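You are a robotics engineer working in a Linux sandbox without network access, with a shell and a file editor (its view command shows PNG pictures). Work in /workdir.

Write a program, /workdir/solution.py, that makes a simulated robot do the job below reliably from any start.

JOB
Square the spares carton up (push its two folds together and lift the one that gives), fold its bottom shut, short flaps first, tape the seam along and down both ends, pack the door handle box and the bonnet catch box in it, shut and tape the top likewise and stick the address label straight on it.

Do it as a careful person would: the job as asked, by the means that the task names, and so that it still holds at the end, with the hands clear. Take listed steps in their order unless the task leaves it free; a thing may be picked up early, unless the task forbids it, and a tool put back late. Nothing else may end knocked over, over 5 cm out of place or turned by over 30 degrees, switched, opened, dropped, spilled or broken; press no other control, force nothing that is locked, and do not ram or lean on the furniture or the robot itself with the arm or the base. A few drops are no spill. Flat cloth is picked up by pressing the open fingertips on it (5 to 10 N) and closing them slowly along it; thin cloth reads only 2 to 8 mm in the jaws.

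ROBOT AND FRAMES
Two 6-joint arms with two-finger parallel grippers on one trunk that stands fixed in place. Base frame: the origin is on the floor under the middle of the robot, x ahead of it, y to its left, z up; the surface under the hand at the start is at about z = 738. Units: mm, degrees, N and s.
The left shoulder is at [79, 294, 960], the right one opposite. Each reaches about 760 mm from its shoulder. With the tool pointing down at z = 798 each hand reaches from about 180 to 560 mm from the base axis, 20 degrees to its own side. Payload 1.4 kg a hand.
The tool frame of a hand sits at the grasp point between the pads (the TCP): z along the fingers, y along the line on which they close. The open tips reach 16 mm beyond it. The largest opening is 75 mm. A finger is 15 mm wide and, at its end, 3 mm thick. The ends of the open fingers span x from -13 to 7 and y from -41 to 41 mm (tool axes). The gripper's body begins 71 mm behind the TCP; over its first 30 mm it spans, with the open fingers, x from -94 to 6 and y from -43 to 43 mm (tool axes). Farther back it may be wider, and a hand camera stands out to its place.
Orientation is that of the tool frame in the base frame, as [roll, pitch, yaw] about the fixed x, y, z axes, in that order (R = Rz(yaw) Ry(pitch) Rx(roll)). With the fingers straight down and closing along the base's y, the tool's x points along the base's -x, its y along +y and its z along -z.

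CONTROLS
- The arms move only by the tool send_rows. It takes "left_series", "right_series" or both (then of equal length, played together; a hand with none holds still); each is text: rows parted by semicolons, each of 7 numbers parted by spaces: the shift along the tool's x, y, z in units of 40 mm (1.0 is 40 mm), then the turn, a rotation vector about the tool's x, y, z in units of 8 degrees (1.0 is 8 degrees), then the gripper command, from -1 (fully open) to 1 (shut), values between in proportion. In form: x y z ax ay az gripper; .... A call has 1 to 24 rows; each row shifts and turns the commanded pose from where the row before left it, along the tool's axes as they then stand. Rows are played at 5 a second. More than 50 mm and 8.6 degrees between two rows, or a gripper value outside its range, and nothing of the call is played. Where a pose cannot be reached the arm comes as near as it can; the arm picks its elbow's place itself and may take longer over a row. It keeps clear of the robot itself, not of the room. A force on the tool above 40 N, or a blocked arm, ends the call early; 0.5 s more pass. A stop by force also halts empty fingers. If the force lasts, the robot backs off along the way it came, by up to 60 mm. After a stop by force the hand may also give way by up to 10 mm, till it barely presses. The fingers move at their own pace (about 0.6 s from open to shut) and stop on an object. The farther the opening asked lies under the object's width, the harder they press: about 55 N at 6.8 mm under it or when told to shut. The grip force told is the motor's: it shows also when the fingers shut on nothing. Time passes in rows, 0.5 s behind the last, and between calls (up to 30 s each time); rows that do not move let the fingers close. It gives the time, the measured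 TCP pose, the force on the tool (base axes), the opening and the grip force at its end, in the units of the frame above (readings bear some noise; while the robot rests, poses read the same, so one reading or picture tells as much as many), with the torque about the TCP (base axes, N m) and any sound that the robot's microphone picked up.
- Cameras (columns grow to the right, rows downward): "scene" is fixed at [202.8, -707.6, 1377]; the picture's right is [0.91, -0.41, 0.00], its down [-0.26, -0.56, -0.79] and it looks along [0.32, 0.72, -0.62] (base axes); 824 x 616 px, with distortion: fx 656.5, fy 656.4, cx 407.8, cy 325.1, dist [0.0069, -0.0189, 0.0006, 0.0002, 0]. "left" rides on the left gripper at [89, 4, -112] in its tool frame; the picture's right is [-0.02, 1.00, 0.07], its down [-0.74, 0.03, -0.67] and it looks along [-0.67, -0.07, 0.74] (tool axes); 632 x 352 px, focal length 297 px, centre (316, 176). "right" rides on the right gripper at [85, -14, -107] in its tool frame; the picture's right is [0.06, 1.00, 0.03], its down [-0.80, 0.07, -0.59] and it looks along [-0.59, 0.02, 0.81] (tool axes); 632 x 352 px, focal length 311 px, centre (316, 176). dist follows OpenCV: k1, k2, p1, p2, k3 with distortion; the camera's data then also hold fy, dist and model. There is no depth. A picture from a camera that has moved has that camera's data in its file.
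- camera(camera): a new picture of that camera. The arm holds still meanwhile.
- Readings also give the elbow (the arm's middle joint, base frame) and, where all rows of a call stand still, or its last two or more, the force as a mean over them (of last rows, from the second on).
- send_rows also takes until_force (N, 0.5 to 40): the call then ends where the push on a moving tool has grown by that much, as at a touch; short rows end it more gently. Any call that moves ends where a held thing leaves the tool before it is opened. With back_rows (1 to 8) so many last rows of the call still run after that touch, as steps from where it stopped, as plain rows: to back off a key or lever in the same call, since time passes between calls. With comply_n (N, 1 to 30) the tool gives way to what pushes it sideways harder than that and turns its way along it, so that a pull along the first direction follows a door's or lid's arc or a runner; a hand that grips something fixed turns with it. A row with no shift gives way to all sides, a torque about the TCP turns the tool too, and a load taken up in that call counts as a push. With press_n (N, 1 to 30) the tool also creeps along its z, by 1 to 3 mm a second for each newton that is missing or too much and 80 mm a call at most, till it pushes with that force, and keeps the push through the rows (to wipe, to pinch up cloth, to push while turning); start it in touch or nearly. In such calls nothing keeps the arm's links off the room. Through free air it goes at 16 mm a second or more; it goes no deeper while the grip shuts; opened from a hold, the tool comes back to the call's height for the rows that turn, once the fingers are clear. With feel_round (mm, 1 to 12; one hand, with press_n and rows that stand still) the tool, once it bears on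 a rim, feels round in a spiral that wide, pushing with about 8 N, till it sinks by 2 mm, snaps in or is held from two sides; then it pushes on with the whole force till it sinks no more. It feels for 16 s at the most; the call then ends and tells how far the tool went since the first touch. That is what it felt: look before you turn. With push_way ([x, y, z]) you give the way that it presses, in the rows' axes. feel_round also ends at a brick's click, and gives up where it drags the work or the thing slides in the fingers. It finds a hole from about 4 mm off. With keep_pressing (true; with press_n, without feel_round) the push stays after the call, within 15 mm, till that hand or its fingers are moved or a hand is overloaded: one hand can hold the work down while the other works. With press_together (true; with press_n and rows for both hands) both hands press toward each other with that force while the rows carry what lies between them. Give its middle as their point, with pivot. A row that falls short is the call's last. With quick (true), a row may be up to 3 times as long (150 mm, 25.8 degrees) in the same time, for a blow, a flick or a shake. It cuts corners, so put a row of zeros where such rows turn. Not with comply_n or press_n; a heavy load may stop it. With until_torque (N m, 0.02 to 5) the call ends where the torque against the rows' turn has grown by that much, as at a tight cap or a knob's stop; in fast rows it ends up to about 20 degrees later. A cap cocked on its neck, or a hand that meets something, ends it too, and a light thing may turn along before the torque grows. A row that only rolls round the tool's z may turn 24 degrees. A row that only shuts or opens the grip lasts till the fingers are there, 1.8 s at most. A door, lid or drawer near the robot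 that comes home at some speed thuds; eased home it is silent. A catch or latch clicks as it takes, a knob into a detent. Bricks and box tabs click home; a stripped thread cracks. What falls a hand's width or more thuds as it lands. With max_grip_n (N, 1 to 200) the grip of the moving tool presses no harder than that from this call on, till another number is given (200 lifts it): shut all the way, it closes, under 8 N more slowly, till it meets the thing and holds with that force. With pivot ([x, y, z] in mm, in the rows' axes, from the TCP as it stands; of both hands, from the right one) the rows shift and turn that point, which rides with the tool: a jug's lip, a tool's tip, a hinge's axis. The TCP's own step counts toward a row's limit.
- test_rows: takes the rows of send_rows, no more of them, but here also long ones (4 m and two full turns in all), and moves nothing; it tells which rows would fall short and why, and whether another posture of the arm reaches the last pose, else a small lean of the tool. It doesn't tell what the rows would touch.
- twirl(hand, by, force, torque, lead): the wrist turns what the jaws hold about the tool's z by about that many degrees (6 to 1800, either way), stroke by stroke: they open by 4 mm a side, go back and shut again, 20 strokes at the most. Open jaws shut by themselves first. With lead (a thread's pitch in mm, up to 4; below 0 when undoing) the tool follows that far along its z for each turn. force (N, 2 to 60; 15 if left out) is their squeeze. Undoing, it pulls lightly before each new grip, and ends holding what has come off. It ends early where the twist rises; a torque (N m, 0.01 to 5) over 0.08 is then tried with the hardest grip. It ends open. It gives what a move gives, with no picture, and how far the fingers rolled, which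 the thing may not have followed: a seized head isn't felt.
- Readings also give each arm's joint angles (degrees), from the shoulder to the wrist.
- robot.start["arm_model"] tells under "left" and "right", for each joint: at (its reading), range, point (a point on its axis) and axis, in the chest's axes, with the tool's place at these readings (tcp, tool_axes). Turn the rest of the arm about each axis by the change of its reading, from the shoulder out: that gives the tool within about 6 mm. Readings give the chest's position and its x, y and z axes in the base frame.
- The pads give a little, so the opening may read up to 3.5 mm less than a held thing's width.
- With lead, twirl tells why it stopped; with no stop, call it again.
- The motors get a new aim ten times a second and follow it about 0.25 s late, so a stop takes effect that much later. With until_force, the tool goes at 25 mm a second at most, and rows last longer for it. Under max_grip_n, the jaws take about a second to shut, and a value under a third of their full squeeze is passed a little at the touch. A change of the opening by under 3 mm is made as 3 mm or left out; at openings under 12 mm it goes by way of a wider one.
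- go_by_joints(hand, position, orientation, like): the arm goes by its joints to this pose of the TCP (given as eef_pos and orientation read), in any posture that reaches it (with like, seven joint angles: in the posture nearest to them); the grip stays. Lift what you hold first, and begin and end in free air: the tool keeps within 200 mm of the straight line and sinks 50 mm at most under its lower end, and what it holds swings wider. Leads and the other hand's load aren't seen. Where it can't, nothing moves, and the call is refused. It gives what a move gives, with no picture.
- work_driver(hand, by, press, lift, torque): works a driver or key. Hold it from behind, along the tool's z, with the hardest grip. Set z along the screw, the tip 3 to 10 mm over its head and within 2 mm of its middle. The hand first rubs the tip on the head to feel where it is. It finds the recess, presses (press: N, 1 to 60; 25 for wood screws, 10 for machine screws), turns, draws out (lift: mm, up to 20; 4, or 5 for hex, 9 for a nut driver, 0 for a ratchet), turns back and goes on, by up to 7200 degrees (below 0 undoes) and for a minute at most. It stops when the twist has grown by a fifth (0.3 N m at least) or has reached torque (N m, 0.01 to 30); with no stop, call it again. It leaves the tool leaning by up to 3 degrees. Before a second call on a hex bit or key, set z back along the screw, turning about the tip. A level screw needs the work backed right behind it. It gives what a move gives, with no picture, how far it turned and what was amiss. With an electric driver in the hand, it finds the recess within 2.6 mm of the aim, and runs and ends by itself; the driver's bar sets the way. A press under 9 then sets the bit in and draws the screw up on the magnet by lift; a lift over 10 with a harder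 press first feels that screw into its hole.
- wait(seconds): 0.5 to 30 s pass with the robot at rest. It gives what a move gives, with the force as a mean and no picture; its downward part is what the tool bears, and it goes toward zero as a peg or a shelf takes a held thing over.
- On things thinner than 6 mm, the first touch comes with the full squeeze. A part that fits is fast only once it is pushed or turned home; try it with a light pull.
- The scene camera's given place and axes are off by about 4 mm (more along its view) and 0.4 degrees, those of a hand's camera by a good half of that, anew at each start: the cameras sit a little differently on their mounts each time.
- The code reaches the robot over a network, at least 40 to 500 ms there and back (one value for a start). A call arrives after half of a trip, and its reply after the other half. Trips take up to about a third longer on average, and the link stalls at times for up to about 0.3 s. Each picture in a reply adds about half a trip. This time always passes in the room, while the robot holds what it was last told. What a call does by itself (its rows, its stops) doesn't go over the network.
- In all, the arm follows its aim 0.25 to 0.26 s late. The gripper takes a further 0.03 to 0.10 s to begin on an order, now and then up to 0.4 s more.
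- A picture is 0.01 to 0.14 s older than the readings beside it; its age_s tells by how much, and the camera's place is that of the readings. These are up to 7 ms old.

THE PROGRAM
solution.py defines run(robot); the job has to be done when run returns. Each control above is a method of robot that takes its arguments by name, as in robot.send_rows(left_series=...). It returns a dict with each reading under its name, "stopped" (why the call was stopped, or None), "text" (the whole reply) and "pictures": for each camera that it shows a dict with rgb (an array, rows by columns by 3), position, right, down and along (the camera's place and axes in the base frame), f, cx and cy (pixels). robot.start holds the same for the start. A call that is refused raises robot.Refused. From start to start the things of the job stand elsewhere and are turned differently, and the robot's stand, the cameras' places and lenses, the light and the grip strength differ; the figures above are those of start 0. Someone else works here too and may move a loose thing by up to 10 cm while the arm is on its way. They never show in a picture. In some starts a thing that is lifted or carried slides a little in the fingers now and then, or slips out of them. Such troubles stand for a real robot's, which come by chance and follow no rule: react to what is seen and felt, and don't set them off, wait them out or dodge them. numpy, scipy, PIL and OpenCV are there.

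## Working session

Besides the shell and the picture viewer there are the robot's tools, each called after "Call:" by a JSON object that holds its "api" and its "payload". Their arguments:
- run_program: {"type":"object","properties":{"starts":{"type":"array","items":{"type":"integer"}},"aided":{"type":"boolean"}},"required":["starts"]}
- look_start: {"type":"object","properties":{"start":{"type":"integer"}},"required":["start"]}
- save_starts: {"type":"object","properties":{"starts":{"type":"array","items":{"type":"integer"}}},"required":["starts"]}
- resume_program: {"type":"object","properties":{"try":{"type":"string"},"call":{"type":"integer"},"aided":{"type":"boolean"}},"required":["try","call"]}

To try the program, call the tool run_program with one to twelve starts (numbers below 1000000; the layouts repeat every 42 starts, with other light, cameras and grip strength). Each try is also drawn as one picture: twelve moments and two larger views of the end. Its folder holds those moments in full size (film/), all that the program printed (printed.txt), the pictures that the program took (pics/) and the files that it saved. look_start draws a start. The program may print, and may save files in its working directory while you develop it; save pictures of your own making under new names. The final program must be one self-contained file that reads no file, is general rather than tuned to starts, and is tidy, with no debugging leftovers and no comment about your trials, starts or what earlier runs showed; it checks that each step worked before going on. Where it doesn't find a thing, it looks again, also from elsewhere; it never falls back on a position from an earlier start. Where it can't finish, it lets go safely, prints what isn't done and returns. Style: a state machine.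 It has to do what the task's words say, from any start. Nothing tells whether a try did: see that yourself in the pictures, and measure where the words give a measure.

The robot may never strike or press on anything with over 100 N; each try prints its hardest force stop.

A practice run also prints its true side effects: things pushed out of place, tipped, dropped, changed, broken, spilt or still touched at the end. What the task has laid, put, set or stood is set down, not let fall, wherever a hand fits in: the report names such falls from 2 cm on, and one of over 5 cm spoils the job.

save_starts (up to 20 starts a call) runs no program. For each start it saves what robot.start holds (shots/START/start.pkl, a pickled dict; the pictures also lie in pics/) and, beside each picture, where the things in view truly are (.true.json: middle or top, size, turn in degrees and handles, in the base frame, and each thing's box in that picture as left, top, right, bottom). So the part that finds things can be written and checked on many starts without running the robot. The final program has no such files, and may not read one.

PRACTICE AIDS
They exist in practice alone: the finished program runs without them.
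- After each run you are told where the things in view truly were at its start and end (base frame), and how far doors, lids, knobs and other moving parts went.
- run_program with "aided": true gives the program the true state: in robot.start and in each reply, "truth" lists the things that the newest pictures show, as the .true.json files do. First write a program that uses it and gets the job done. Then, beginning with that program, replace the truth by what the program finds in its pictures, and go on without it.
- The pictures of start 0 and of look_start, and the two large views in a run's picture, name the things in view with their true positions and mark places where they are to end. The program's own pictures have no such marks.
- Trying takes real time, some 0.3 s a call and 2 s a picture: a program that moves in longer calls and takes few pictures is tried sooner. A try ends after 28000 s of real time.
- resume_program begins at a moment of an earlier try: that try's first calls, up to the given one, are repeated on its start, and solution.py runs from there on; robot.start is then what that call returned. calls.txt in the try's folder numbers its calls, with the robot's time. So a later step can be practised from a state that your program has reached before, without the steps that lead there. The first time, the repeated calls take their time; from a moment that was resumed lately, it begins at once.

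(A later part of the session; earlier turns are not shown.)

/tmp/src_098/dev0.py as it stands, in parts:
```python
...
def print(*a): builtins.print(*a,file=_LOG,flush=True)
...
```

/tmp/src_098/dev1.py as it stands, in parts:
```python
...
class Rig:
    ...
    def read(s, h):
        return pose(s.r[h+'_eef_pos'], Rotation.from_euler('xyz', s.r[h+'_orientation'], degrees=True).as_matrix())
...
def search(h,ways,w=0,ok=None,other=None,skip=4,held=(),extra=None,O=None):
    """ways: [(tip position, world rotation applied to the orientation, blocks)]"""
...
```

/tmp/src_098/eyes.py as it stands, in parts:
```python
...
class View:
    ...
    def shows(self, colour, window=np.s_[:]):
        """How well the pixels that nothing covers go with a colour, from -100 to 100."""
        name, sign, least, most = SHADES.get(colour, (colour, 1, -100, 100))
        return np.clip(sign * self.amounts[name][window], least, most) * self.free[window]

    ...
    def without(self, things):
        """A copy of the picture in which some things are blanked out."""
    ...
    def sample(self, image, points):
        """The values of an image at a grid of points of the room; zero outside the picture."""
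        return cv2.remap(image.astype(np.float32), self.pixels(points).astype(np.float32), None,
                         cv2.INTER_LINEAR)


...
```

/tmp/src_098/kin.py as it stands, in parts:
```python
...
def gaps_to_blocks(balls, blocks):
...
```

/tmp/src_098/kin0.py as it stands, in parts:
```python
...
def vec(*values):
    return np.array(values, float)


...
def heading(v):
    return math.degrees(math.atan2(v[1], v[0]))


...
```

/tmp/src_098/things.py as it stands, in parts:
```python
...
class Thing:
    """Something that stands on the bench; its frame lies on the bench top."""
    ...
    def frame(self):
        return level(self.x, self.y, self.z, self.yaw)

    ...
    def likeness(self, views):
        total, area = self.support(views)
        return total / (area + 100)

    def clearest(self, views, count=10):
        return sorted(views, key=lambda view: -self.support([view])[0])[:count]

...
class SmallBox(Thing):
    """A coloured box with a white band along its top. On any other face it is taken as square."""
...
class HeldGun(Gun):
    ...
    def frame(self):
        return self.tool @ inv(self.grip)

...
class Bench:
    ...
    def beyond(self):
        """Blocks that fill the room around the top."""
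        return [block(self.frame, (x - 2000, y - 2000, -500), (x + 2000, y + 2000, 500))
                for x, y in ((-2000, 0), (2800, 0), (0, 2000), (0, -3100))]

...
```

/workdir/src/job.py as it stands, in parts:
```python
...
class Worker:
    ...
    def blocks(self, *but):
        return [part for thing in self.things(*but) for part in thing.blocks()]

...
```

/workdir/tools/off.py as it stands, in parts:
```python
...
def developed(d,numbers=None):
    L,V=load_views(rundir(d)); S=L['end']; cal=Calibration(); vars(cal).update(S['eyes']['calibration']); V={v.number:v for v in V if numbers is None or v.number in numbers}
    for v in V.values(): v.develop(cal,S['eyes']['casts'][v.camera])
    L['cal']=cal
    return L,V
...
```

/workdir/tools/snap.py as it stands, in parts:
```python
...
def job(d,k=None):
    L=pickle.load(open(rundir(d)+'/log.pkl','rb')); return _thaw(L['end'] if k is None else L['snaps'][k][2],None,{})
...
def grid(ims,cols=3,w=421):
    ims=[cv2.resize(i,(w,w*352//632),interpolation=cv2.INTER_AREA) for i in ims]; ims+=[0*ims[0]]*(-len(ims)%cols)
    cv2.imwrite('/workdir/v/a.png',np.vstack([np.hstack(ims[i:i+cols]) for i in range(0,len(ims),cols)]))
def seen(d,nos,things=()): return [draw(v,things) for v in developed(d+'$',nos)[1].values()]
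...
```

```bash
cd /workdir; for d in runs/099_*; do echo "== $d"; grep -E "^[a-z_]+: |Not done|CRASH" $d/out.txt | head -12| cut -c1-150; done; tail -50 runs/099_start419/out.txt | cut -c1-170; grep -A60 -m1 " pack t" runs/099_start412/out.txt | head -32
```

```text
== runs/099_start412
== runs/099_start418
tape: stopped in row 11 (right hand): the held thing left the tool; the commanded pose is now the measured one
fetch_gun: stopped in row 10 (right hand): the held thing left the tool; the commanded pose is now the measured one
== runs/099_start419
lay_out: the door handle box is no longer where it was
pack: the bonnet catch box was not found
pack: the bonnet catch box is no longer where it was
pack: the bonnet catch box was not found
pack: the bonnet catch box was not found
Not done: pack the bonnet catch box; fold the top; tape the top; stick the label on straight; put the tape gun back
== runs/099_start420
tape: stopped in row 24 (right hand): the held thing left the tool; the commanded pose is now the measured one
pack: stopped in row 7 (left hand): the held thing left the tool; the commanded pose is now the measured one
== runs/099_start429
== runs/099_start430
square: the fold did not give
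square: the fold did not give
tape: the right hand finds no free way
== runs/099_start431
tape: stopped in row 4 (right hand): the held thing left the tool; the commanded pose is now the measured one
fetch_gun: stopped in row 3 (right hand): the held thing left the tool; the commanded pose is now the measured one
== runs/099_start454
15 check_tape t908 cpu104
  see carton #91 (410 -101 -43) err [-28 -40   1] 2.6 skew 88/88 rblf 111/90 108/90 114/90 108/90 0.90
  tape #92 [38. 31. 23. 18. 49.] top min 54 nan 0 [27. 24. 19. 19. 18.]
16 turn t930 cpu108
  see carton #95 (385 -104 -55) err [-27 -40   1] 2.2 skew 87/88 rblf 111/90 108/90 114/90 111/90 0.94
17 check_turn t993 cpu117
  see carton #98 (398 -92 -64) err [-29 -38   2] 1.5 skew 94/92 rblf 0/0 0/1 3/1 0/0 0.95
  felt 183 -> 153
  felt 160 -> 134
18 pack t1031 cpu121
  see door h #99 (482 69 -34) err [-33 -37   1] 2.6  0.47
19 arrange t1038 cpu121
  see carton #102 (350 -71 -75) err [-29 -42   2] 1.9 skew 94/92 rblf 0/0 0/1 0/1 3/0 0.95
20 pack t1071 cpu127
  see door h #103 (481 67 -34) err [-34 -39   1] 2.4  0.48
  see door h #104 (481 68 -34) err [-34 -38   1] 2.4  0.46
21 check_pack t1112 cpu128
  see carton #107 (350 -68 -75) err [-30 -40   2] 1.6 skew 93/92 rblf 3/0 0/1 0/0 3/0 0.82
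  see door h #107 (387 -66 -76) err [-31 -38  11] 2.3  0.38
22 pack t1131 cpu136
  see bonnet #108 (627 390 138) err [ 95 158  -3] -18.6  -0.17 NOT FOUND
  see bonnet #110 (627 390 138) err [ 95 158  -3] -18.6  -0.16 NOT FOUND
  see bonnet #112 (627 390 138) err [ 95 158  -3] -18.6  -0.19 NOT FOUND
  see bonnet #117 (627 390 138) err [ 95 158  -3] -18.6  0.00 NOT FOUND
pack: the bonnet catch box was not found
23 recover t1163 cpu139
  see carton #120 (350 -68 -75) err [-29 -40   2] 1.5 skew 93/92 rblf 6/0 0/1 0/0 3/0 0.82
24 pack t1182 cpu147
  see bonnet #121 (627 390 138) err [ 95 158  -3] -18.6  -0.17 NOT FOUND
  see bonnet #123 (513 144 -56) err [-20 -88   0] -31.8  0.43
pack: the bonnet catch box is no longer where it was
25 recover t1202 cpu148
  see carton #127 (351 -68 -75) err [-29 -40   2] 1.9 skew 93/92 rblf 3/0 0/1 0/0 3/0 0.81
26 pack t1224 cpu155
  see bonnet #128 (513 144 -56) err [-20 -88   0] -31.8  -0.03 NOT FOUND
  see bonnet #130 (513 144 -56) err [-20 -88   0] -31.8  -0.01 NOT FOUND
  see bonnet #132 (513 144 -56) err [-20 -88   0] -31.8  -0.03 NOT FOUND
  see bonnet #137 (513 144 -56) err [-20 -88   0] -31.8  -0.02 NOT FOUND
pack: the bonnet catch box was not found
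27 recover t1253 cpu158
  see carton #140 (350 -68 -75) err [-29 -40   2] 1.4 skew 93/92 rblf 3/0 0/1 0/0 3/0 0.81
28 pack t1272 cpu165
  see bonnet #141 (513 144 -56) err [-20 -88   0] -31.8  -0.03 NOT FOUND
  see bonnet #143 (513 144 -56) err [-20 -88   0] -31.8  -0.01 NOT FOUND
  see bonnet #145 (513 144 -56) err [-20 -88   0] -31.8  -0.03 NOT FOUND
  see bonnet #150 (513 144 -56) err [-20 -88   0] -31.8  -0.01 NOT FOUND
pack: the bonnet catch box was not found
29 recover t1301 cpu167
Not done: pack the bonnet catch box; fold the top; tape the top; stick the label on straight; put the tape gun back
peak MB 507
18 pack t1274 cpu139
  see door h #111 (532 185 44) err [2 0 0] -0.4  0.32
  see door h #112 (533 184 44) err [ 3 -1  0] -0.3  0.41
19 check_pack t1319 cpu140
  see carton #115 (373 -66 -84) err [3 4 3] -1.0 skew 92/92 rblf 0/-0 0/-4 6/5 0/1 0.81
  see door h #115 (413 -75 -86) err [-3  4 11] -0.5  0.39
20 pack t1339 cpu147
  see bonnet #116 (432 140 40) err [3 1 0] -0.6  0.40
  see bonnet #117 (431 139 40) err [1 0 0] -0.6  0.47
21 check_pack t1385 cpu148
  see carton #120 (368 -66 -84) err [2 3 3] -0.4 skew 92/92 rblf 0/-0 0/-4 6/5 0/1 0.64
  see bonnet #120 (340 -84 -84) err [-1  2  7] 0.4 tilt 4 0.38
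22 fold_short t1405 cpu155
  see carton #123 (369 -68 -85) err [0 2 3] -0.5 skew 92/92 rblf 81/84 -3/-4 93/89 0/1 0.70
23 fold_long t1500 cpu163
  see carton #126 (385 -73 -41) err [-1  2  3] -0.6 skew 92/92 rblf 81/84 -3/-4 93/89 0/1 0.74
  see carton #129 (384 -76 -40) err [-1  2  3] -0.3 skew 93/92 rblf 81/84 36/35 90/89 0/-1 0.65
  see carton #132 (384 -77 -40) err [-2  1  3] -0.4 skew 94/92 rblf 87/89 51/53 90/89 54/53 0.87
24 take_gun t1672 cpu179
  see carton #135 (415 -99 -44) err [-2  1  3] -0.6 skew 93/92 rblf 87/89 54/53 93/89 54/53 0.87
  see tape g #136 (211 -547 -18) err [ 4 -1  0] 1.4  0.80
  see tape g #137 (211 -546 -18) err [ 4 -1  0] 0.7  0.63
25 tape t1735 cpu185
  see carton #139 (415 -99 -45) err [-2  2  3] -0.9 skew 94/92 rblf 87/89 51/53 93/89 54/53 0.82
  sight #140 slid 0 swung -0.5 support 3190
  ! 1783.2 heard: rip
  ! 1784.4 heard: rip
  ! 1787.8 heard: rip
  ! 1794.2 heard: rip
  ! 1796.0 heard: rip
  ! 1799.2 heard: rip
  ! 1800.5 heard: rip
```

```bash
cd /workdir && head -42 runs/099_start419/out.txt | cut -c1-170; sed -n 1,187p src/things.py; sed -n '/    def survey/,/    def squares_at/p' src/job.py
```

```text
0 come_home t0 cpu0
1 survey t7 cpu0
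  gauge [ 17.7  35.  -10.2] [-0.5  0.6 -2.8] worst [ 95.1 158.3   2.5]
  bench [560.  356.4 723. ] -45 cart (352 -194 -98) tape (140 -484 -38) addr (662 14 -143) leaf (707 -373 -138) door (441 51 -48) bonn (627 390 138)
2 note_gun t204 cpu29
  see tape g #48 (141 -485 -37) err [ -5 -53   2] 4.9  0.44
3 lay_out t210 cpu29
  see door h #49 (440 50 -48) err [-33 -38   1] 1.8  0.48
lay_out: the door handle box is no longer where it was
4 recover t228 cpu35
  see carton #53 (353 -195 -98) err [-25 -41   0] 1.9 skew 2/2 rblf 0/-0 0/0 0/0 0/0 0.99
5 lay_out t244 cpu35
  see door h #54 (507 41 -47) err [-31 -38   1] 2.1  0.45
  see door h #55 (506 41 -47) err [-31 -37   1] 2.2  0.45
  see carton #58 (353 -195 -98) err [-25 -41   0] 1.9 skew 2/2 rblf 0/nan 0/0 0/0 0/0 0.98
6 square t290 cpu40
  see carton #61 (378 -99 -99) err [-27 -39   1] 2.4 skew 92/92 rblf 0/0 0/0 0/0 0/-0 0.97
7 stand_up t349 cpu41
  see carton #64 (353 -69 -82) err [-26 -42   1] 2.6 skew 88/88 rblf 3/0 -3/-4 0/0 0/0 0.87
  see carton #64 (387 -71 -89) err [  8 -44 -48] -3.8 skew 89/88 rblf 0/0 0/-4 0/0 0/0 0.41
8 fold_short t390 cpu49
  see carton #67 (349 -71 -80) err [-25 -42   0] 2.2 skew 88/87 rblf 90/87 -3/-4 90/89 0/-0 0.91
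9 fold_long t479 cpu58
  see carton #70 (382 -74 -42) err [-29 -42   1] 1.7 skew 88/87 rblf 84/87 -6/-4 90/89 3/-0 0.94
  see carton #73 (379 -79 -41) err [-29 -42   1] 2.2 skew 89/87 rblf 84/88 30/33 87/88 0/-1 0.85
  see carton #76 (381 -77 -41) err [-29 -41   1] 2.4 skew 89/87 rblf 93/89 51/53 87/89 54/53 0.88
10 take_gun t626 cpu72
  see carton #79 (410 -99 -44) err [-29 -40   1] 2.0 skew 89/87 rblf 99/89 51/53 87/89 57/53 0.84
  see tape g #80 (140 -485 -37) err [ -5 -53   2] 5.0  0.46
11 take_gun t691 cpu83
  see tape g #81 (117 -513 -44) err [ -4 -55   2] 3.8  0.51
12 take_gun t717 cpu89
  see tape g #82 (90 -541 -48) err [ -4 -56   1] 4.5  0.56
  see tape g #83 (91 -541 -49) err [ -4 -57   1] 3.6  0.74
13 take_gun t755 cpu96
  see tape g #84 (191 -542 -20) err [ -2 -47   1] 3.2  0.74
  see tape g #85 (191 -542 -20) err [ -2 -47   1] 3.1  0.62
14 tape t784 cpu98
  see carton #87 (411 -98 -43) err [-28 -39   1] 2.5 skew 89/87 rblf 93/89 51/53 87/89 54/53 0.89
  sight #88 slid 1 swung 0.1 support 3799
  ! 823.7 heard: rip
  ! 824.6 heard: rip


# ---------------------------------------------------------------- the things of the job
# A thing is drawn as a list of parts, each the corners of a convex solid and its colour. It
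# is found by changing its values till that drawing fits the pictures best.

CUBE = np.array(list(itertools.product((-1, 1), repeat=3)))


def slab(low, high):
    return np.where(CUBE < 0, vec(*low), vec(*high))


def drum(x, y, radius, low, high):
    return np.array([(x + radius * cos(a), y + radius * sin(a), z)
                     for a in range(0, 360, 15) for z in (low, high)])


def patch(low, high):
    """Points that cover a rectangle just above the bench."""
    return np.mgrid[low[0]:high[0]:9j, low[1]:high[1]:7j, 8:9].reshape(3, -1).T


class Thing:
    """Something that stands on the bench; its frame lies on the bench top."""

    name, size = "", (0, 0, 0)
    sure = 0.5                              # the likeness from which it counts as found
    weight, squeeze = 0, 200                # N
    stand_off = 140                         # from how far aside it is looked at
    lies = (0,)                             # the turns about its length with which it can lie
    lie, fallen, doubted = 0, False, None
    balance = point = vec(0, 0, 20)         # its centre of gravity, and where it bears on the work

    def __init__(self):
        self.x, self.y, self.z, self.yaw = 450.0, -200.0, 740.0, 0.0

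    @property
    def frame(self):
        return level(self.x, self.y, self.z, self.yaw)

    @property
    def middle(self):
        return apply(self.frame, Z * self.size[2] / 2)

    def put(self, frame):
        self.x, self.y, self.z, self.yaw = *frame[:3, 3], heading(frame[:3, 0])

    def bounds(self):
        """Opposite corners of the blocks that hold the thing, in its frame."""
        x, y, z = self.size
        return [((-x / 2, -y / 2, 0), (x / 2, y / 2, z))]

    def blocks(self):
        return [block(self.frame, *corners) for corners in self.bounds()]

    def outline(self):
        return np.vstack([patch(*corners) for corners in self.bounds()])

    def balls(self):
        """Balls that fill the thing, in its frame."""
        x, y, z = self.size
        return np.array([(a, 0, z / 2, 0.55 * y) for a in np.linspace(0.4 * y - x / 2, x / 2 - 0.4 * y, 4)])

    def parts(self):
        raise NotImplementedError

    def guesses(self):
        """A copy of the thing for each way in which it may lie."""
        guesses = [copy.copy(self) for _ in self.lies]
        for guess, lie in zip(guesses, self.lies):
            guess.lie = lie
        return guesses

    def sketch(self):
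        """The parts by which it is told from above."""
        return self.parts()

    def support(self, views, count=None):
        """The sum of what the pictures show under the drawing, or under so many of its parts,
        and the area of it in view."""
        frame = self.frame
        parts = [(apply(frame, corners), colour) for corners, colour in self.parts()[:count]]
        colours = sorted({colour for _, colour in parts})
        total = area = 0
        for view in views:
            pixels = [view.pixels(corners) for corners, _ in parts]
            low, high = [np.clip(end, 0, view.free.shape[::-1]).astype(int)
                         for end in (np.vstack(pixels).min(0), np.vstack(pixels).max(0) + 2)]
            if np.any(high <= low) or min(view.depths(c).min() for c, _ in parts) < 10:
                continue
            window = np.s_[low[1]:high[1], low[0]:high[0]]
            drawing = np.zeros((high - low)[::-1], np.uint8)
            for corners, (_, colour) in zip(pixels, parts):
                paint(drawing, corners - low, colours.index(colour) + 1)
            for number, colour in enumerate(colours, 1):
                total += view.shows(colour, window)[drawing == number].sum() / 100
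            area += np.count_nonzero(drawing * view.free[window])
        return total, area

    def evidence(self, views):
        """The measure by which one guess at how the thing lies is preferred to another."""
        return self.support(views)[0] / 60

    def likeness(self, views):
        total, area = self.support(views)
        return total / (area + 100)

    def clearest(self, views, count=10):
        return sorted(views, key=lambda view: -self.support([view])[0])[:count]

    def is_in(self, views):
        return self.likeness(self.clearest(views, 2)) > self.sure

    def refine(self, views, **steps):
        """Fits the named values, beginning with steps of the given sizes."""
        def misfit(values):
            vars(self).update(zip(steps, values * sizes))
            return -self.support(views)[0]

        sizes = vec(*steps.values())
        values = np.array([getattr(self, name) for name in steps]) / sizes
        for scale in (1, -0.6, 0.3):
            simplex = values + scale * np.eye(len(steps) + 1)[:, 1:]
            values = minimize(misfit, values, method="Nelder-Mead", options={
                "initial_simplex": simplex, "xatol": 0.03, "fatol": np.inf}).x
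        misfit(values)

    def fit(self, views):
        self.refine(views, x=6, y=6, yaw=4)

    def follow(self, views, bench, reach, others):
        """Finds the thing at or within reach of its last place, and tells whether it is sure."""
        here, elsewhere = copy.copy(self), copy.copy(self)
        here.fit(views)
        if here.likeness(views) < 0.85:
            elsewhere.search(views, reach, others)
            elsewhere.put(bench.at(elsewhere.x, elsewhere.y, elsewhere.yaw))
            elsewhere.fit(views)
            if elsewhere.support(views)[0] > 1.05 * max(here.support(views)[0], 0):
                here = elsewhere
        if found := here.is_in(views):
            vars(self).update(vars(here))
        return found

    def search(self, views, reach, others=()):
        """Tries every place within reach of the last one, and every turn, in a view from above."""
        grid = np.moveaxis(np.mgrid[-reach:reach:5.0, -reach:reach:5.0, :1][..., 0], 0, -1)
        grid += self.frame[:3, 3]
        parts, charts = self.sketch(), []
        for corners, colour in parts:
            points = grid + Z * corners[:, 2].max()
            charts.append(sum(view.sample(view.shows(colour), points) / 100 for view in views)
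                          / (0.3 + sum(view.sample(view.free, points) for view in views)))
        taken = gaps_to_blocks((grid + Z * 15, 8), others) < 0
        best = -np.inf
        for yaw in range(0, 360, 6):
            drawing, score = np.zeros((101, 101), np.uint8), -9.0 * taken
            for number, (corners, _) in enumerate(parts, 1):
                paint(drawing, (corners @ rot(Z, yaw).T)[:, 1::-1] / 5 + 50, number)
            for number, chart in enumerate(charts, 1):
                part = np.float32(drawing == number)
                rim = cv2.dilate(part, np.ones((7, 7))) - part
                score += cv2.filter2D(chart, -1, part / part.sum() - 0.7 * rim / rim.sum(),
                                      borderType=cv2.BORDER_CONSTANT)
            if score.max() > best:
                best = score.max()
                self.put(level(*grid.reshape(-1, 3)[score.argmax()], yaw))


class SmallBox(Thing):
    """A coloured box with a white band along its top. On any other face it is taken as square."""

    sure, weight, squeeze, lies = 0.15, 1.5, 20, (0, 90)

    def __init__(self, name, colour, length, proportions):
        super().__init__()
        self.name, self.colour, self.length, self.proportions = name, colour, length, proportions

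    @property
    def size(self):
        return self.length * vec(1, *([np.mean(self.proportions)] * 2 if self.lie else self.proportions))

    @property
    def girth(self):
        return self.size[1]

    def survey(self):
        """Calibrates the arms and finds the bench and all that is on it."""
        def find(thing, views, **steps):
            thing.search(views, 700, taken)
            if self.bench:
                thing.put(self.bench.at(thing.x, thing.y, thing.yaw))
            thing.refine(thing.clearest(views, 16), x=7, y=7, yaw=4, **steps)
            if thing.likeness(thing.clearest(views, 3)) < thing.sure:
                raise Trouble(f"the {thing.name} was not found")

        self.look_around()
        spots = self.eyes.calibrate(self.views, self.features)
        views, taken, self.bench = self.views[-47:], [], None
        find(self.carton, views, z=6)
        self.bench = Bench(views, self.carton.z)
        taken += self.bench.beyond()
        for thing in (self.gun, self.feeder):
            find(thing, views, z=6)
            taken += thing.blocks()
        self.bench.level_with([self.carton, self.gun, self.feeder])
        views = [view.without([self.gun, self.feeder]) for view in views]
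        for box in self.boxes:
            find(box, views, length=8)
        self.leaflet = Leaflet(spots, self.bench)
        self.views, self.features = [], []
        return "note_gun"

    def note_gun(self):
        """Takes a close look at how the gun lies, for it is to be put back so."""
        self.locate(self.gun, ["right"])
        self.gun_place = self.gun.frame
        return "lay_out"

    def squares_at(self, frame, margin, movable):
```

```bash
cd /workdir && cat > /tmp/t4.py <<'E'
exec(open('/workdir/tools/snap.py').read())
J=job('099_start419',22)
print(J.bench.frame[:3,3],heading(J.bench.frame[:3,0]))
grid(seen('099_start419',[108,110,112,115,116,117,122,123,128],[J.waiting[0],J.feeder]))
E
python3 /tmp/t4.py; grep -n "def shows" -B30 -A25 src/eyes.py | head -120
```

```text
[560.  356.4 723. ] -45.0
71-                    size = (1.2 * radius + 5) * self.lens[0, 0] / depth
72-                    cv2.circle(mask, self.pixels(centre).astype(int).tolist(), int(size), 1, -1)
73-        return mask > 0
74-
75-    def tints(self):
76-        """Brightness, and the logarithms of red over green and of green over blue."""
77-        rgb = cv2.GaussianBlur(self.rgb.astype(np.float32), (0, 0), 0.7) + 8
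78-        return rgb.mean(2), -np.diff(np.log(rgb))
79-
80-    def develop(self, calibration, cast):
81-        """Places the picture in the room and rates each pixel, from -100 to 100, by colours."""
82-        self.place = calibration.place_of(self)
83-        self.free = ~self.robot_mask(calibration.offsets) & self.rgb.any(2)
84-        bright, tints = self.tints()
85-        red, yellow = np.moveaxis(tints - cast, -1, 0)
86-        lit = np.clip((bright - 22) / 12, 0, 1)
87-        shade = np.log(bright + 10)
88-        total, share = [cv2.blur(np.float32(image * self.free), (41, 41)) for image in (shade, 1)]
89-        dark = (total / np.maximum(share, 1e-3) - shade) / 0.2
90-        redness = lit * (red - 0.8 * np.maximum(yellow, 0)) / 0.1 - np.interp(bright, (45, 75), (4.4, 2.4))
91-        brown, blue = lit * (0.5 * red + 0.87 * yellow), lit * (-0.8 * red - 0.6 * yellow)
92-        amounts = {"card": np.minimum(brown / 0.065 - 2, -redness),
93-                   "warm": np.minimum(red / 0.05 - 4, (135 - bright) / 20),
94-                   "red": redness, "blue": blue / 0.1 - 2.2,
95-                   "bluish": np.maximum(blue / 0.04 - 3.5, np.interp(bright, (180, 220), (-1, -0.1))),
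96-                   "ink": lit * np.minimum(yellow - 0.1, 0.15 * yellow - red) / 0.04,
97-                   "dark": dark}
98-        amounts["grey"] = np.clip(-np.maximum(amounts["card"], amounts["bluish"]), -1, 0.2)
99-        self.amounts = {name: np.int8(100 * np.clip(amount, -1, 1)) for name, amount in amounts.items()}
100-
101:    def shows(self, colour, window=np.s_[:]):
102-        """How well the pixels that nothing covers go with a colour, from -100 to 100."""
103-        name, sign, least, most = SHADES.get(colour, (colour, 1, -100, 100))
104-        return np.clip(sign * self.amounts[name][window], least, most) * self.free[window]
105-
106-    @cached_property
107-    def slopes(self):
108-        """How fast the logarithm of the brightness changes across and down the picture."""
109-        return np.dstack(np.gradient(np.log(self.tints()[0] + 10))[::-1]) * self.free[..., None]
110-
111-    def without(self, things):
112-        """A copy of the picture in which some things are blanked out."""
113-        mask, view = np.zeros(self.free.shape, np.uint8), copy.copy(self)
114-        for thing in things:
115-            for corners, _ in thing.parts():
116-                corners = apply(thing.frame, corners)
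117-                if self.depths(corners).min() > 10:
118-                    paint(mask, self.pixels(corners))
119-        view.free = self.free & (cv2.dilate(mask, np.ones((5, 5))) == 0)
120-        return view
121-
122-    def sample(self, image, points):
123-        """The values of an image at a grid of points of the room; zero outside the picture."""
124-        return cv2.remap(image.astype(np.float32), self.pixels(points).astype(np.float32), None,
125-                         cv2.INTER_LINEAR)
126-
```

View /workdir/v/a.png

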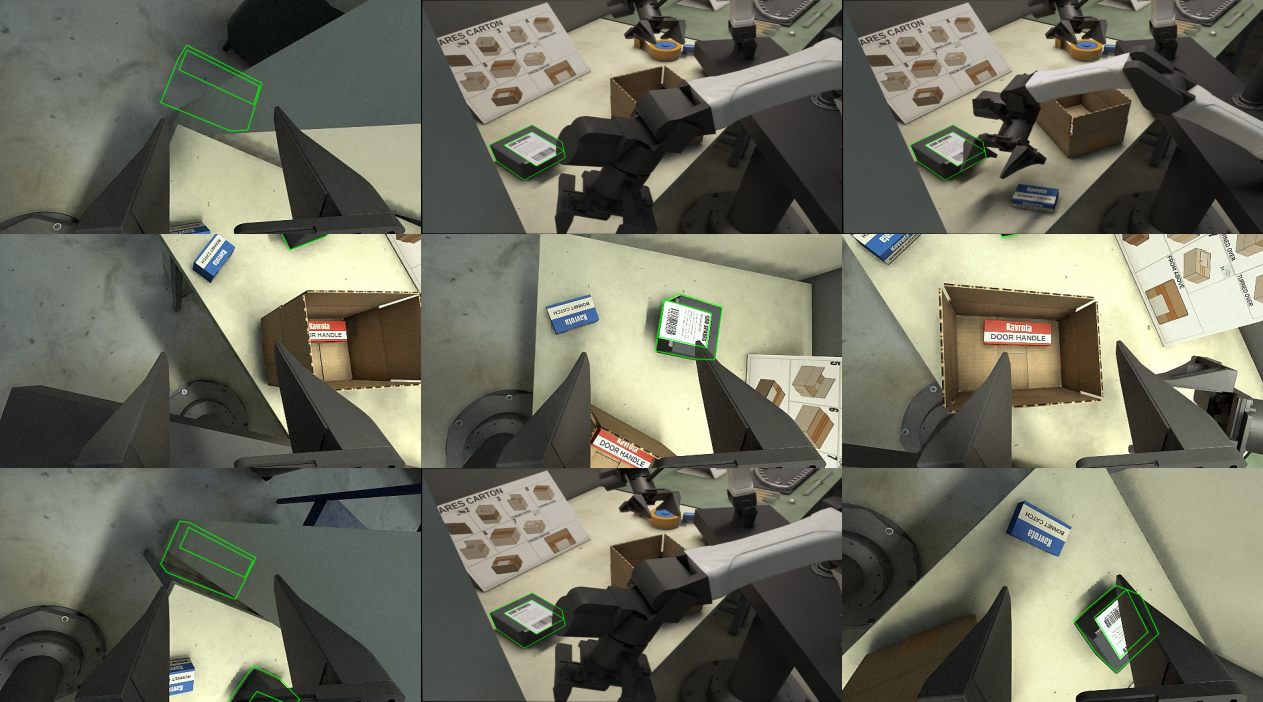

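```bash
cd /workdir && cat tools/off.py; sed -n 1,30p src/eyes.py; grep -n "cast" src/eyes.py; cat > /tmp/t4.py <<'E'
exec(open('/workdir/tools/snap.py').read())
J=job('099_start419',2)
print([b.length for b in J.boxes])
V=developed('099_start419$',range(1,48))[1]
views=[v.without([J.gun,J.feeder]) for v in V.values()]
box=SmallBox('bonnet catch box','blue',78,J.boxes[1].proportions)
taken=J.bench.beyond()+J.gun.blocks()+J.feeder.blocks()
Thing.search(box,views,700,taken); print(box.x,box.y,box.yaw,box.likeness(box.clearest(views,3)))
box=SmallBox('bonnet catch box','blue',78,J.boxes[1].proportions)
box.search(views,700,taken); print(box.x,box.y,box.yaw)
reach=700
g=np.moveaxis(np.mgrid[-reach:reach:5.0,-reach:reach:5.0,:1][...,0],0,-1)+vec(450,-200,740+35)
ch=sum(v.sample(v.shows('some blue'),g)/100 for v in views)/(0.3+sum(v.sample(v.free,g) for v in views))
tk=gaps_to_blocks((g-Z*20,8),taken)<0
im=np.uint8(np.clip(ch*200+100,0,255)); im=np.dstack([im,im,im*(1-.4*tk)]).astype('uint8')
cv2.imwrite('v/a.png',cv2.resize(im[::-1,::-1],None,fx=3,fy=3))
E
python3 /tmp/t4.py; grep -n "SmallBox(" src/job.py
```

```text
"""offline: load a run's views with the real program's classes"""
import sys,pickle,json,glob,os,time
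sys.path.insert(0,'/workdir/tools')
from mont import mont
for _n in ('kin','rig','eyes','things'):
    if os.path.exists('/workdir/src/%s.py'%_n): exec(compile(open('/workdir/src/%s.py'%_n).read(),'/workdir/src/%s.py'%_n,'exec'))
np.set_printoptions(precision=1,suppress=True,linewidth=170)
def rundir(p): return sorted(glob.glob('/workdir/runs/'+p+'*' if not p[-1:]=='$' else '/workdir/runs/'+p[:-1]))[0]
class _A: pass
def load_views(d):
    L=pickle.load(open(d+'/log.pkl','rb'))
    fs=[f for f in sorted(glob.glob(d+'/pics/*.png'),key=lambda f:int(os.path.basename(f).split('_')[0])) if not os.path.basename(f).startswith('000')]
    V=[]; fs=fs[len(fs)-sum(c[0]=='camera' for c in L['calls']):]
    for v in L['views']:
        if v['number']==0: continue
        f=fs[v['number']-1]; P=json.load(open(f[:-4]+'.json')); P['rgb']=cv2.imread(f)[:,:,::-1]
        arms={}
        for h in HANDS:
            a=arms[h]=_A(); a.read_joints=q=v['joints'][h]; a.width=v['widths'][h]; a.held=v.get('held',{}).get(h,()); a.reading=link_frames(h,q)[-1]
            if int(os.path.basename(d)[:3])<49:
                q=q+droop(h,q); q[0]=np.clip(V[-1].joints[h][0] if V else 0,q[0]-.08,q[0]+.08); a.read_joints=q
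        w=View(v['camera'],P,arms); w.place=v['place']; w.given=v['given'] if int(os.path.basename(d)[:3])>=49 else w.given; w.file=f; w.number=v['number']; V.append(w)
    cams=[c for c in L['calls'] if c[0]=='camera']
    for w in V: w.truth={t['name']:t for t in cams[w.number-1][2].get('truth') or []}
    return L,V
def calibrated(d):
    L,V=load_views(d); c=d+'/cal.pkl'
    if not os.path.exists(c):
        cal,spots,n=Calibration.fitted(V,[features_of(v) for v in V]); pickle.dump((vars(cal),spots,n),open(c,'wb'))
    v,spots,n=pickle.load(open(c,'rb')); cal=Calibration(); vars(cal).update(v)
    T={}
    casts={c:colour_cast([w for w in V if w.camera==c]) for c in CAMERAS}
    for w in V: w.develop(cal,casts[w.camera]); T.update(w.truth)
    return cal,spots,V,T
def draw(v,things,half=None,n=240):
    im=v.rgb[:,:,::-1].copy(); k=1; o=np.zeros(2)
    if half:
        m=things[0].middle; k=n/2/(half*v.lens[0,0]/max(v.depths(m),50)); o=n/2-k*v.pixels(m); im=cv2.warpAffine(im,np.array([[k,0,o[0]],[0,k,o[1]]]),(n,n),flags=cv2.INTER_CUBIC)
    for t in things:
        for c,_ in t.parts():
            c=apply(t.frame,c)
            if v.depths(c).min()>10: cv2.polylines(im,[cv2.convexHull(((v.pixels(c)*k+o)*16).astype(np.int32))],True,(0,255,0),1,cv2.LINE_AA,4)
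    return im
def developed(d,numbers=None):
    L,V=load_views(rundir(d)); S=L['end']; cal=Calibration(); vars(cal).update(S['eyes']['calibration']); V={v.number:v for v in V if numbers is None or v.number in numbers}
    for v in V.values(): v.develop(cal,S['eyes']['casts'][v.camera])
    L['cal']=cal
    return L,V
def thing(v):
    t=object.__new__(globals()[v['__c']]); vars(t).update({a:b for a,b in v.items() if a[:2]!='__'}); return t
def row(ims,f='/workdir/v/a.png'):
    H=max(i.shape[0] for i in ims); cv2.imwrite(f,np.hstack([np.pad(i,((0,H-i.shape[0]),(0,4),(0,0))) for i in ims]))


# ---------------------------------------------------------------- cameras

CAMERAS = HANDS + ("scene",)
LOOKING_YAWS = {"left": (-72, 15), "right": (-120, 72)}
FINGER_OUTLINE = np.array([(9, -3, 20), (9, 6, 20), (-14, -3, 19), (-14, 6, 19), (9, 28, -52),
                           (9, 28, -66), (9, -3, -66), (-60, -3, -33), (-94, -3, -42)], float)
PALM_OUTLINE = np.array([(8, y, z) for y in (-66, 66) for z in (-56, -90)], float)
TRUNK_OUTLINES = [np.mgrid[-110:170:8j, -440:440:23j, 825:865:2j].reshape(3, -1).T,
                  np.mgrid[-100:10:2j, -50:50:2j, 865:1700:20j].reshape(3, -1).T]
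# Colours that are told by others: by which, with what sign, and within what bounds.
SHADES = {"pale": ("dark", -1, -100, 100), "any": ("dark", 0, 0, 0),
          "no card": ("card", -1, -100, 100), "no warm": ("warm", -1, -100, 0),
          **{"some " + name: (name, 1, -25, 100) for name in ("red", "blue", "warm", "card")}}


def small_move(values):
    return pose(values[:3], from_rotvec(values[3:]))


def paint(image, corners, value=1):
    """Fills the convex hull of some pixel positions."""
    hull = cv2.convexHull(np.rint(np.clip(corners, -4000, 4000) * 16).astype(np.int32))
    cv2.fillConvexPoly(image, hull, value, cv2.LINE_8, 4)


class View:
    """A picture without distortion, and how the arms were read when it was taken."""

80:    def develop(self, calibration, cast):
85:        red, yellow = np.moveaxis(tints - cast, -1, 0)
128:def colour_cast(views):
132:    cast = np.zeros(2, np.float32)
134:        cast = np.median(tints[np.linalg.norm(tints - cast, axis=1) < radius], 0)
135:    return cast
237:        self.casts, self.random = dict.fromkeys(CAMERAS, 0), np.random.default_rng(0)
244:            view.develop(self.calibration, self.casts[view.camera])
251:            self.casts[camera] = colour_cast([view for view in views if view.camera == camera])
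253:            view.develop(self.calibration, self.casts[view.camera])
[np.float64(128.42306781546537), np.float64(133.17371188567392)]
480.0 195.0 156.0 0.4562669053301511
482.8471565015306 201.3948182034982 156.0
77:        self.boxes = [SmallBox("door handle box", "red", 128.0, (.346, .276)),
78:                      SmallBox("bonnet catch box", "blue", 84.0, (.611, .447))]
```

View /workdir/v/a.png

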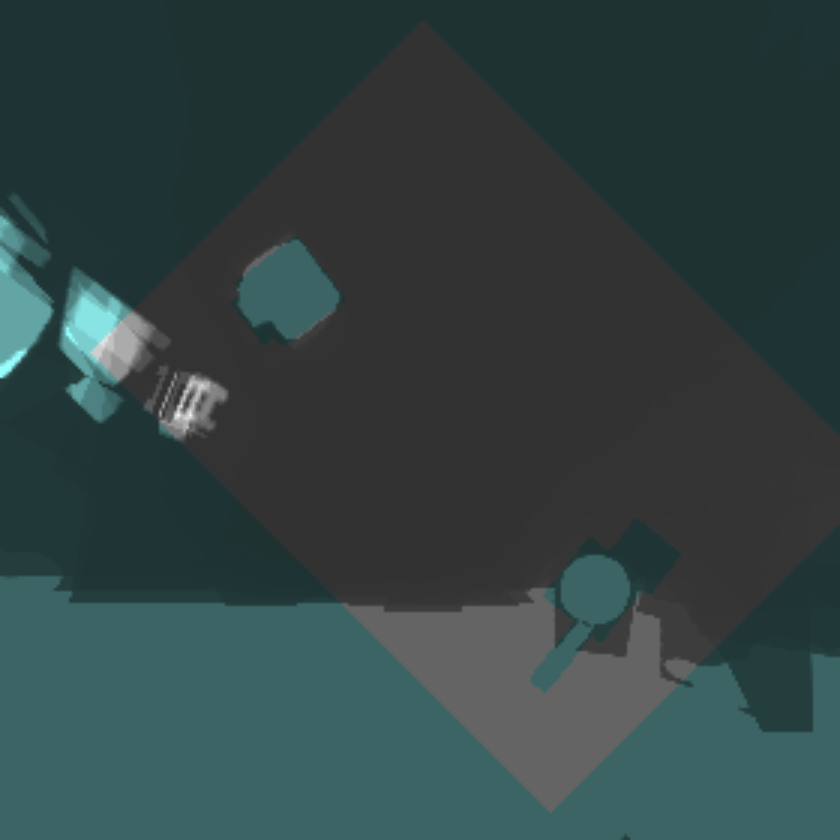

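```bash
cd /workdir && sed -n 28,74p src/eyes.py; sed -n 232,290p src/eyes.py; cat runs/098_start412/pics/718_right.json | tr -d ' \n'; grep -n "def clamp" -A10 src/ways.py | head -30; grep -n "def arm_balls" -A32 src/kin.py
```

```text
class View:
    """A picture without distortion, and how the arms were read when it was taken."""

    def __init__(self, camera, picture, arms):
        self.camera, self.rgb = camera, np.ascontiguousarray(picture["rgb"], np.uint8)
        self.lens = np.array([[picture["f"], 0, picture["cx"] - 0.5],
                              [0, picture.get("fy", picture["f"]), picture["cy"] - 0.5], [0, 0, 1]])
        if "dist" in picture:
            self.rgb = cv2.undistort(self.rgb, self.lens, np.array(picture["dist"], float))
        self.given = pose(picture["position"], axes(picture["along"], picture["right"]))
        self.place = self.given
        if camera in arms:
            self.given = inv(arms[camera].reading) @ self.given
        self.joints = {hand: arm.read_joints for hand, arm in arms.items()}
        self.widths = {hand: arm.width for hand, arm in arms.items()}
        self.held = {hand: arm.held for hand, arm in arms.items()}

    def depths(self, points):
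        return (points - self.place[:3, 3]) @ self.place[:3, 2]

    def pixels(self, points):
        seen = (points - self.place[:3, 3]) @ self.place[:3, :3]
        return seen[..., :2] / np.maximum(seen[..., 2:], 5) @ self.lens[:2, :2] + self.lens[:2, 2]

    def robot_mask(self, offsets):
        """Where the robot's own parts may cover the picture."""
        mask = np.zeros(self.rgb.shape[:2], np.uint8)
        for points in TRUNK_OUTLINES:
            ahead = points[self.depths(points) > 20]
            if len(ahead):
                paint(mask, self.pixels(ahead))
        for hand in HANDS:
            q = self.joints[hand] + offsets[hand]
            if hand == self.camera:
                tool = link_frames(hand, q)[-1]
                finger = FINGER_OUTLINE + Y * self.widths[hand] / 2
                for outline in (finger, finger * (1, -1, 1), PALM_OUTLINE):
                    paint(mask, self.pixels(apply(tool, outline)))
                continue
            centres, radii = arm_balls(hand, q, self.widths[hand], self.held[hand])
            for centre, radius in [*zip(centres, radii), (BASE[hand], 60)]:
                depth = self.depths(centre)
                if depth > 2 * radius:
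                    size = (1.2 * radius + 5) * self.lens[0, 0] / depth
                    cv2.circle(mask, self.pixels(centre).astype(int).tolist(), int(size), 1, -1)
        return mask > 0


    def __init__(self, rig):
        self.rig, self.calibration = rig, Calibration()
        self.mounts = {hand: View(hand, rig.robot.start["pictures"][hand], rig.arms).given
                       for hand in HANDS}
        self.casts, self.random = dict.fromkeys(CAMERAS, 0), np.random.default_rng(0)

    def look(self, *cameras):
        self.rig.wait(0.5)
        views = [View(camera, self.rig.robot.camera(camera=camera)["pictures"][camera], self.rig.arms)
                 for camera in cameras]
        for view in views:
            view.develop(self.calibration, self.casts[view.camera])
        return views

    def calibrate(self, views, features):
        """Sets cameras and arms right from pictures, and gives the places of their spots."""
        self.calibration, spots, agreeing = Calibration.fitted(views, features)
        for camera in CAMERAS:
            self.casts[camera] = colour_cast([view for view in views if view.camera == camera])
        for view in views:
            view.develop(self.calibration, self.casts[view.camera])
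        for hand, arm in self.rig.arms.items():
            arm.joints = arm.joints + self.calibration.offsets[hand] - arm.offsets
            arm.offsets = self.calibration.offsets[hand]
        for hand in HANDS:
            if sum(count > 20 for view, count in zip(views, agreeing) if view.camera == hand) < 10:
                raise Trouble(f"the pictures of the {hand} camera do not agree")
        return spots

    def viewpoints(self, hand, targets, places, blocks, raised=6):
        """Postures that face a hand's camera from places to targets, and which are free."""
        arm, other = self.rig.arms[hand], self.rig.arms[other_hand(hand)]
        sights = targets - places
        rolls = rot(Z, self.random.uniform(-120, 120, len(places)))
        turns = axes(sights, np.cross(sights, Z)) @ rolls @ rot(X, -raised)
        q, margin = arm.solve(pose(places, turns) @ inv(self.mounts[hand]))
        free = (margin > 8) & (np.clip(q[:, 0], *LOOKING_YAWS[hand]) == q[:, 0])
        in_jaws = [*arm.held, (0, 0, 0, 22)]
        free[free] = self.rig.clearance(hand, q[free], blocks, 75, in_jaws, other.balls()) > 20
        if not free.any():
            raise NoRoom(f"the {hand} camera cannot be turned there")
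        return q[free], places[free]

    def look_at(self, hand, target, place, blocks, across=NO_PUSH):
        """A picture of a target from about a place. A long thing, whose direction is given,
        is to run across the picture above the fingers."""
        arm = self.rig.arms[hand]
        scatter = self.random.normal(size=(4000, 3)) * self.random.uniform(10, 180, (4000, 1))
        q, places = self.viewpoints(hand, target, place + scatter, blocks, 15 if across.any() else 6)
        effort = np.linalg.norm(q - arm.joints, axis=1)
        aligned = np.abs(link_frames(hand, q)[-1][:, :3, 1] @ across)
        best = np.argmin(np.linalg.norm(places - place, axis=1) + 0.3 * effort - 120 * aligned)
        self.rig.travel(hand, link_frames(hand, q[best])[-1], blocks)
        if arm.opening < 75 and not arm.busy:
            self.rig.jaws(**{hand: 75})
        return self.look(hand)
{"position":[234.2,-263.4,1119.1],"right":[0.7614,0.4979,0.4152],"down":[0.4583,-0.8664,0.1984],"along":[0.4586,0.0393,-0.8878],"f":339.3,"cx":316.0,"cy":176.0,"age_s":0.036}97:def clamp(hand, frame, turn, across, height, gap=0, squeeze=0):
98-    """The station of a hand's tips on its end wall of a carton that stands in the frame."""
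99-    end = OUTWARD[hand]
100-    return touch(frame, rot(Z, -90 * end) @ turn, (end * (111 + gap), across, height),
101-                 (-end * squeeze, 0, 0.04 * squeeze))
102-
103-
104:def clamping_cost(hand, side, tilt, lean):
105-    """The tips are to touch by one corner only, and the hand's flank is to stay off the wall."""
106-    return abs(abs(lean) - 28) + tilt / 10 + 2 * max(22 - tilt - side * lean, 0)
107-
108-
109-CLAMPING = (EITHER, (35, 45, 55), (-35, -25, -15, 15, 25, 35))
110-
111-
112-def sliding_way(carton, goal, hand, *option):
113-    at = partial(clamp, hand, turn=stance(*option), across=0, height=carton.middle[2] - carton.z + 20)
114-    return [at(carton.frame, gap=25), at(carton.frame), at(carton.frame, squeeze=7),
203:def arm_balls(hand, q, opening, held=()):
204-    """The balls of an arm; the fingertips come last, after those of what it holds."""
205-    frames = link_frames(hand, q)
206-    fingers = np.repeat(FINGER_BALLS + vec(0, opening / 2, 0, 0), 2, 0)
207-    fingers[::2, 1] *= -1
208-    groups = list(LINK_BALLS.items()) + [(6, np.vstack([np.reshape(held, (-1, 4)), fingers]))]
209-    centres = np.concatenate([apply(frames[i], np.array(b)[:, :3]) for i, b in groups], -2)
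210-    return centres, np.concatenate([np.array(b)[:, 3] for _, b in groups])
211-
212-
213-def shunned(balls):
214-    """An arm's balls as the other arm has to keep from them: wider about the elbow."""
215-    centres, radii = balls
216-    return centres, radii + 48 * (np.arange(len(radii)) == 4)
217-
218-
219-def block(frame, low, high):
220-    """A block that spans from low to high in a frame."""
221-    low, high = vec(*low), vec(*high)
222-    return frame @ pose((low + high) / 2), np.abs(high - low) / 2
223-
224-
225-def gaps_to_blocks(balls, blocks):
226-    centres, radii = balls
227-    gap = np.full(centres.shape[:-1], 999.0)
228-    for frame, half in blocks:
229-        beyond = np.abs((centres - frame[:3, 3]) @ frame[:3, :3]) - half
230-        gap = np.minimum(gap, np.linalg.norm(np.maximum(beyond, 0), axis=-1)
231-                         + np.minimum(beyond.max(-1), 0))
232-    return gap - radii
233-
234-
235-def gap_between(a, b):
```

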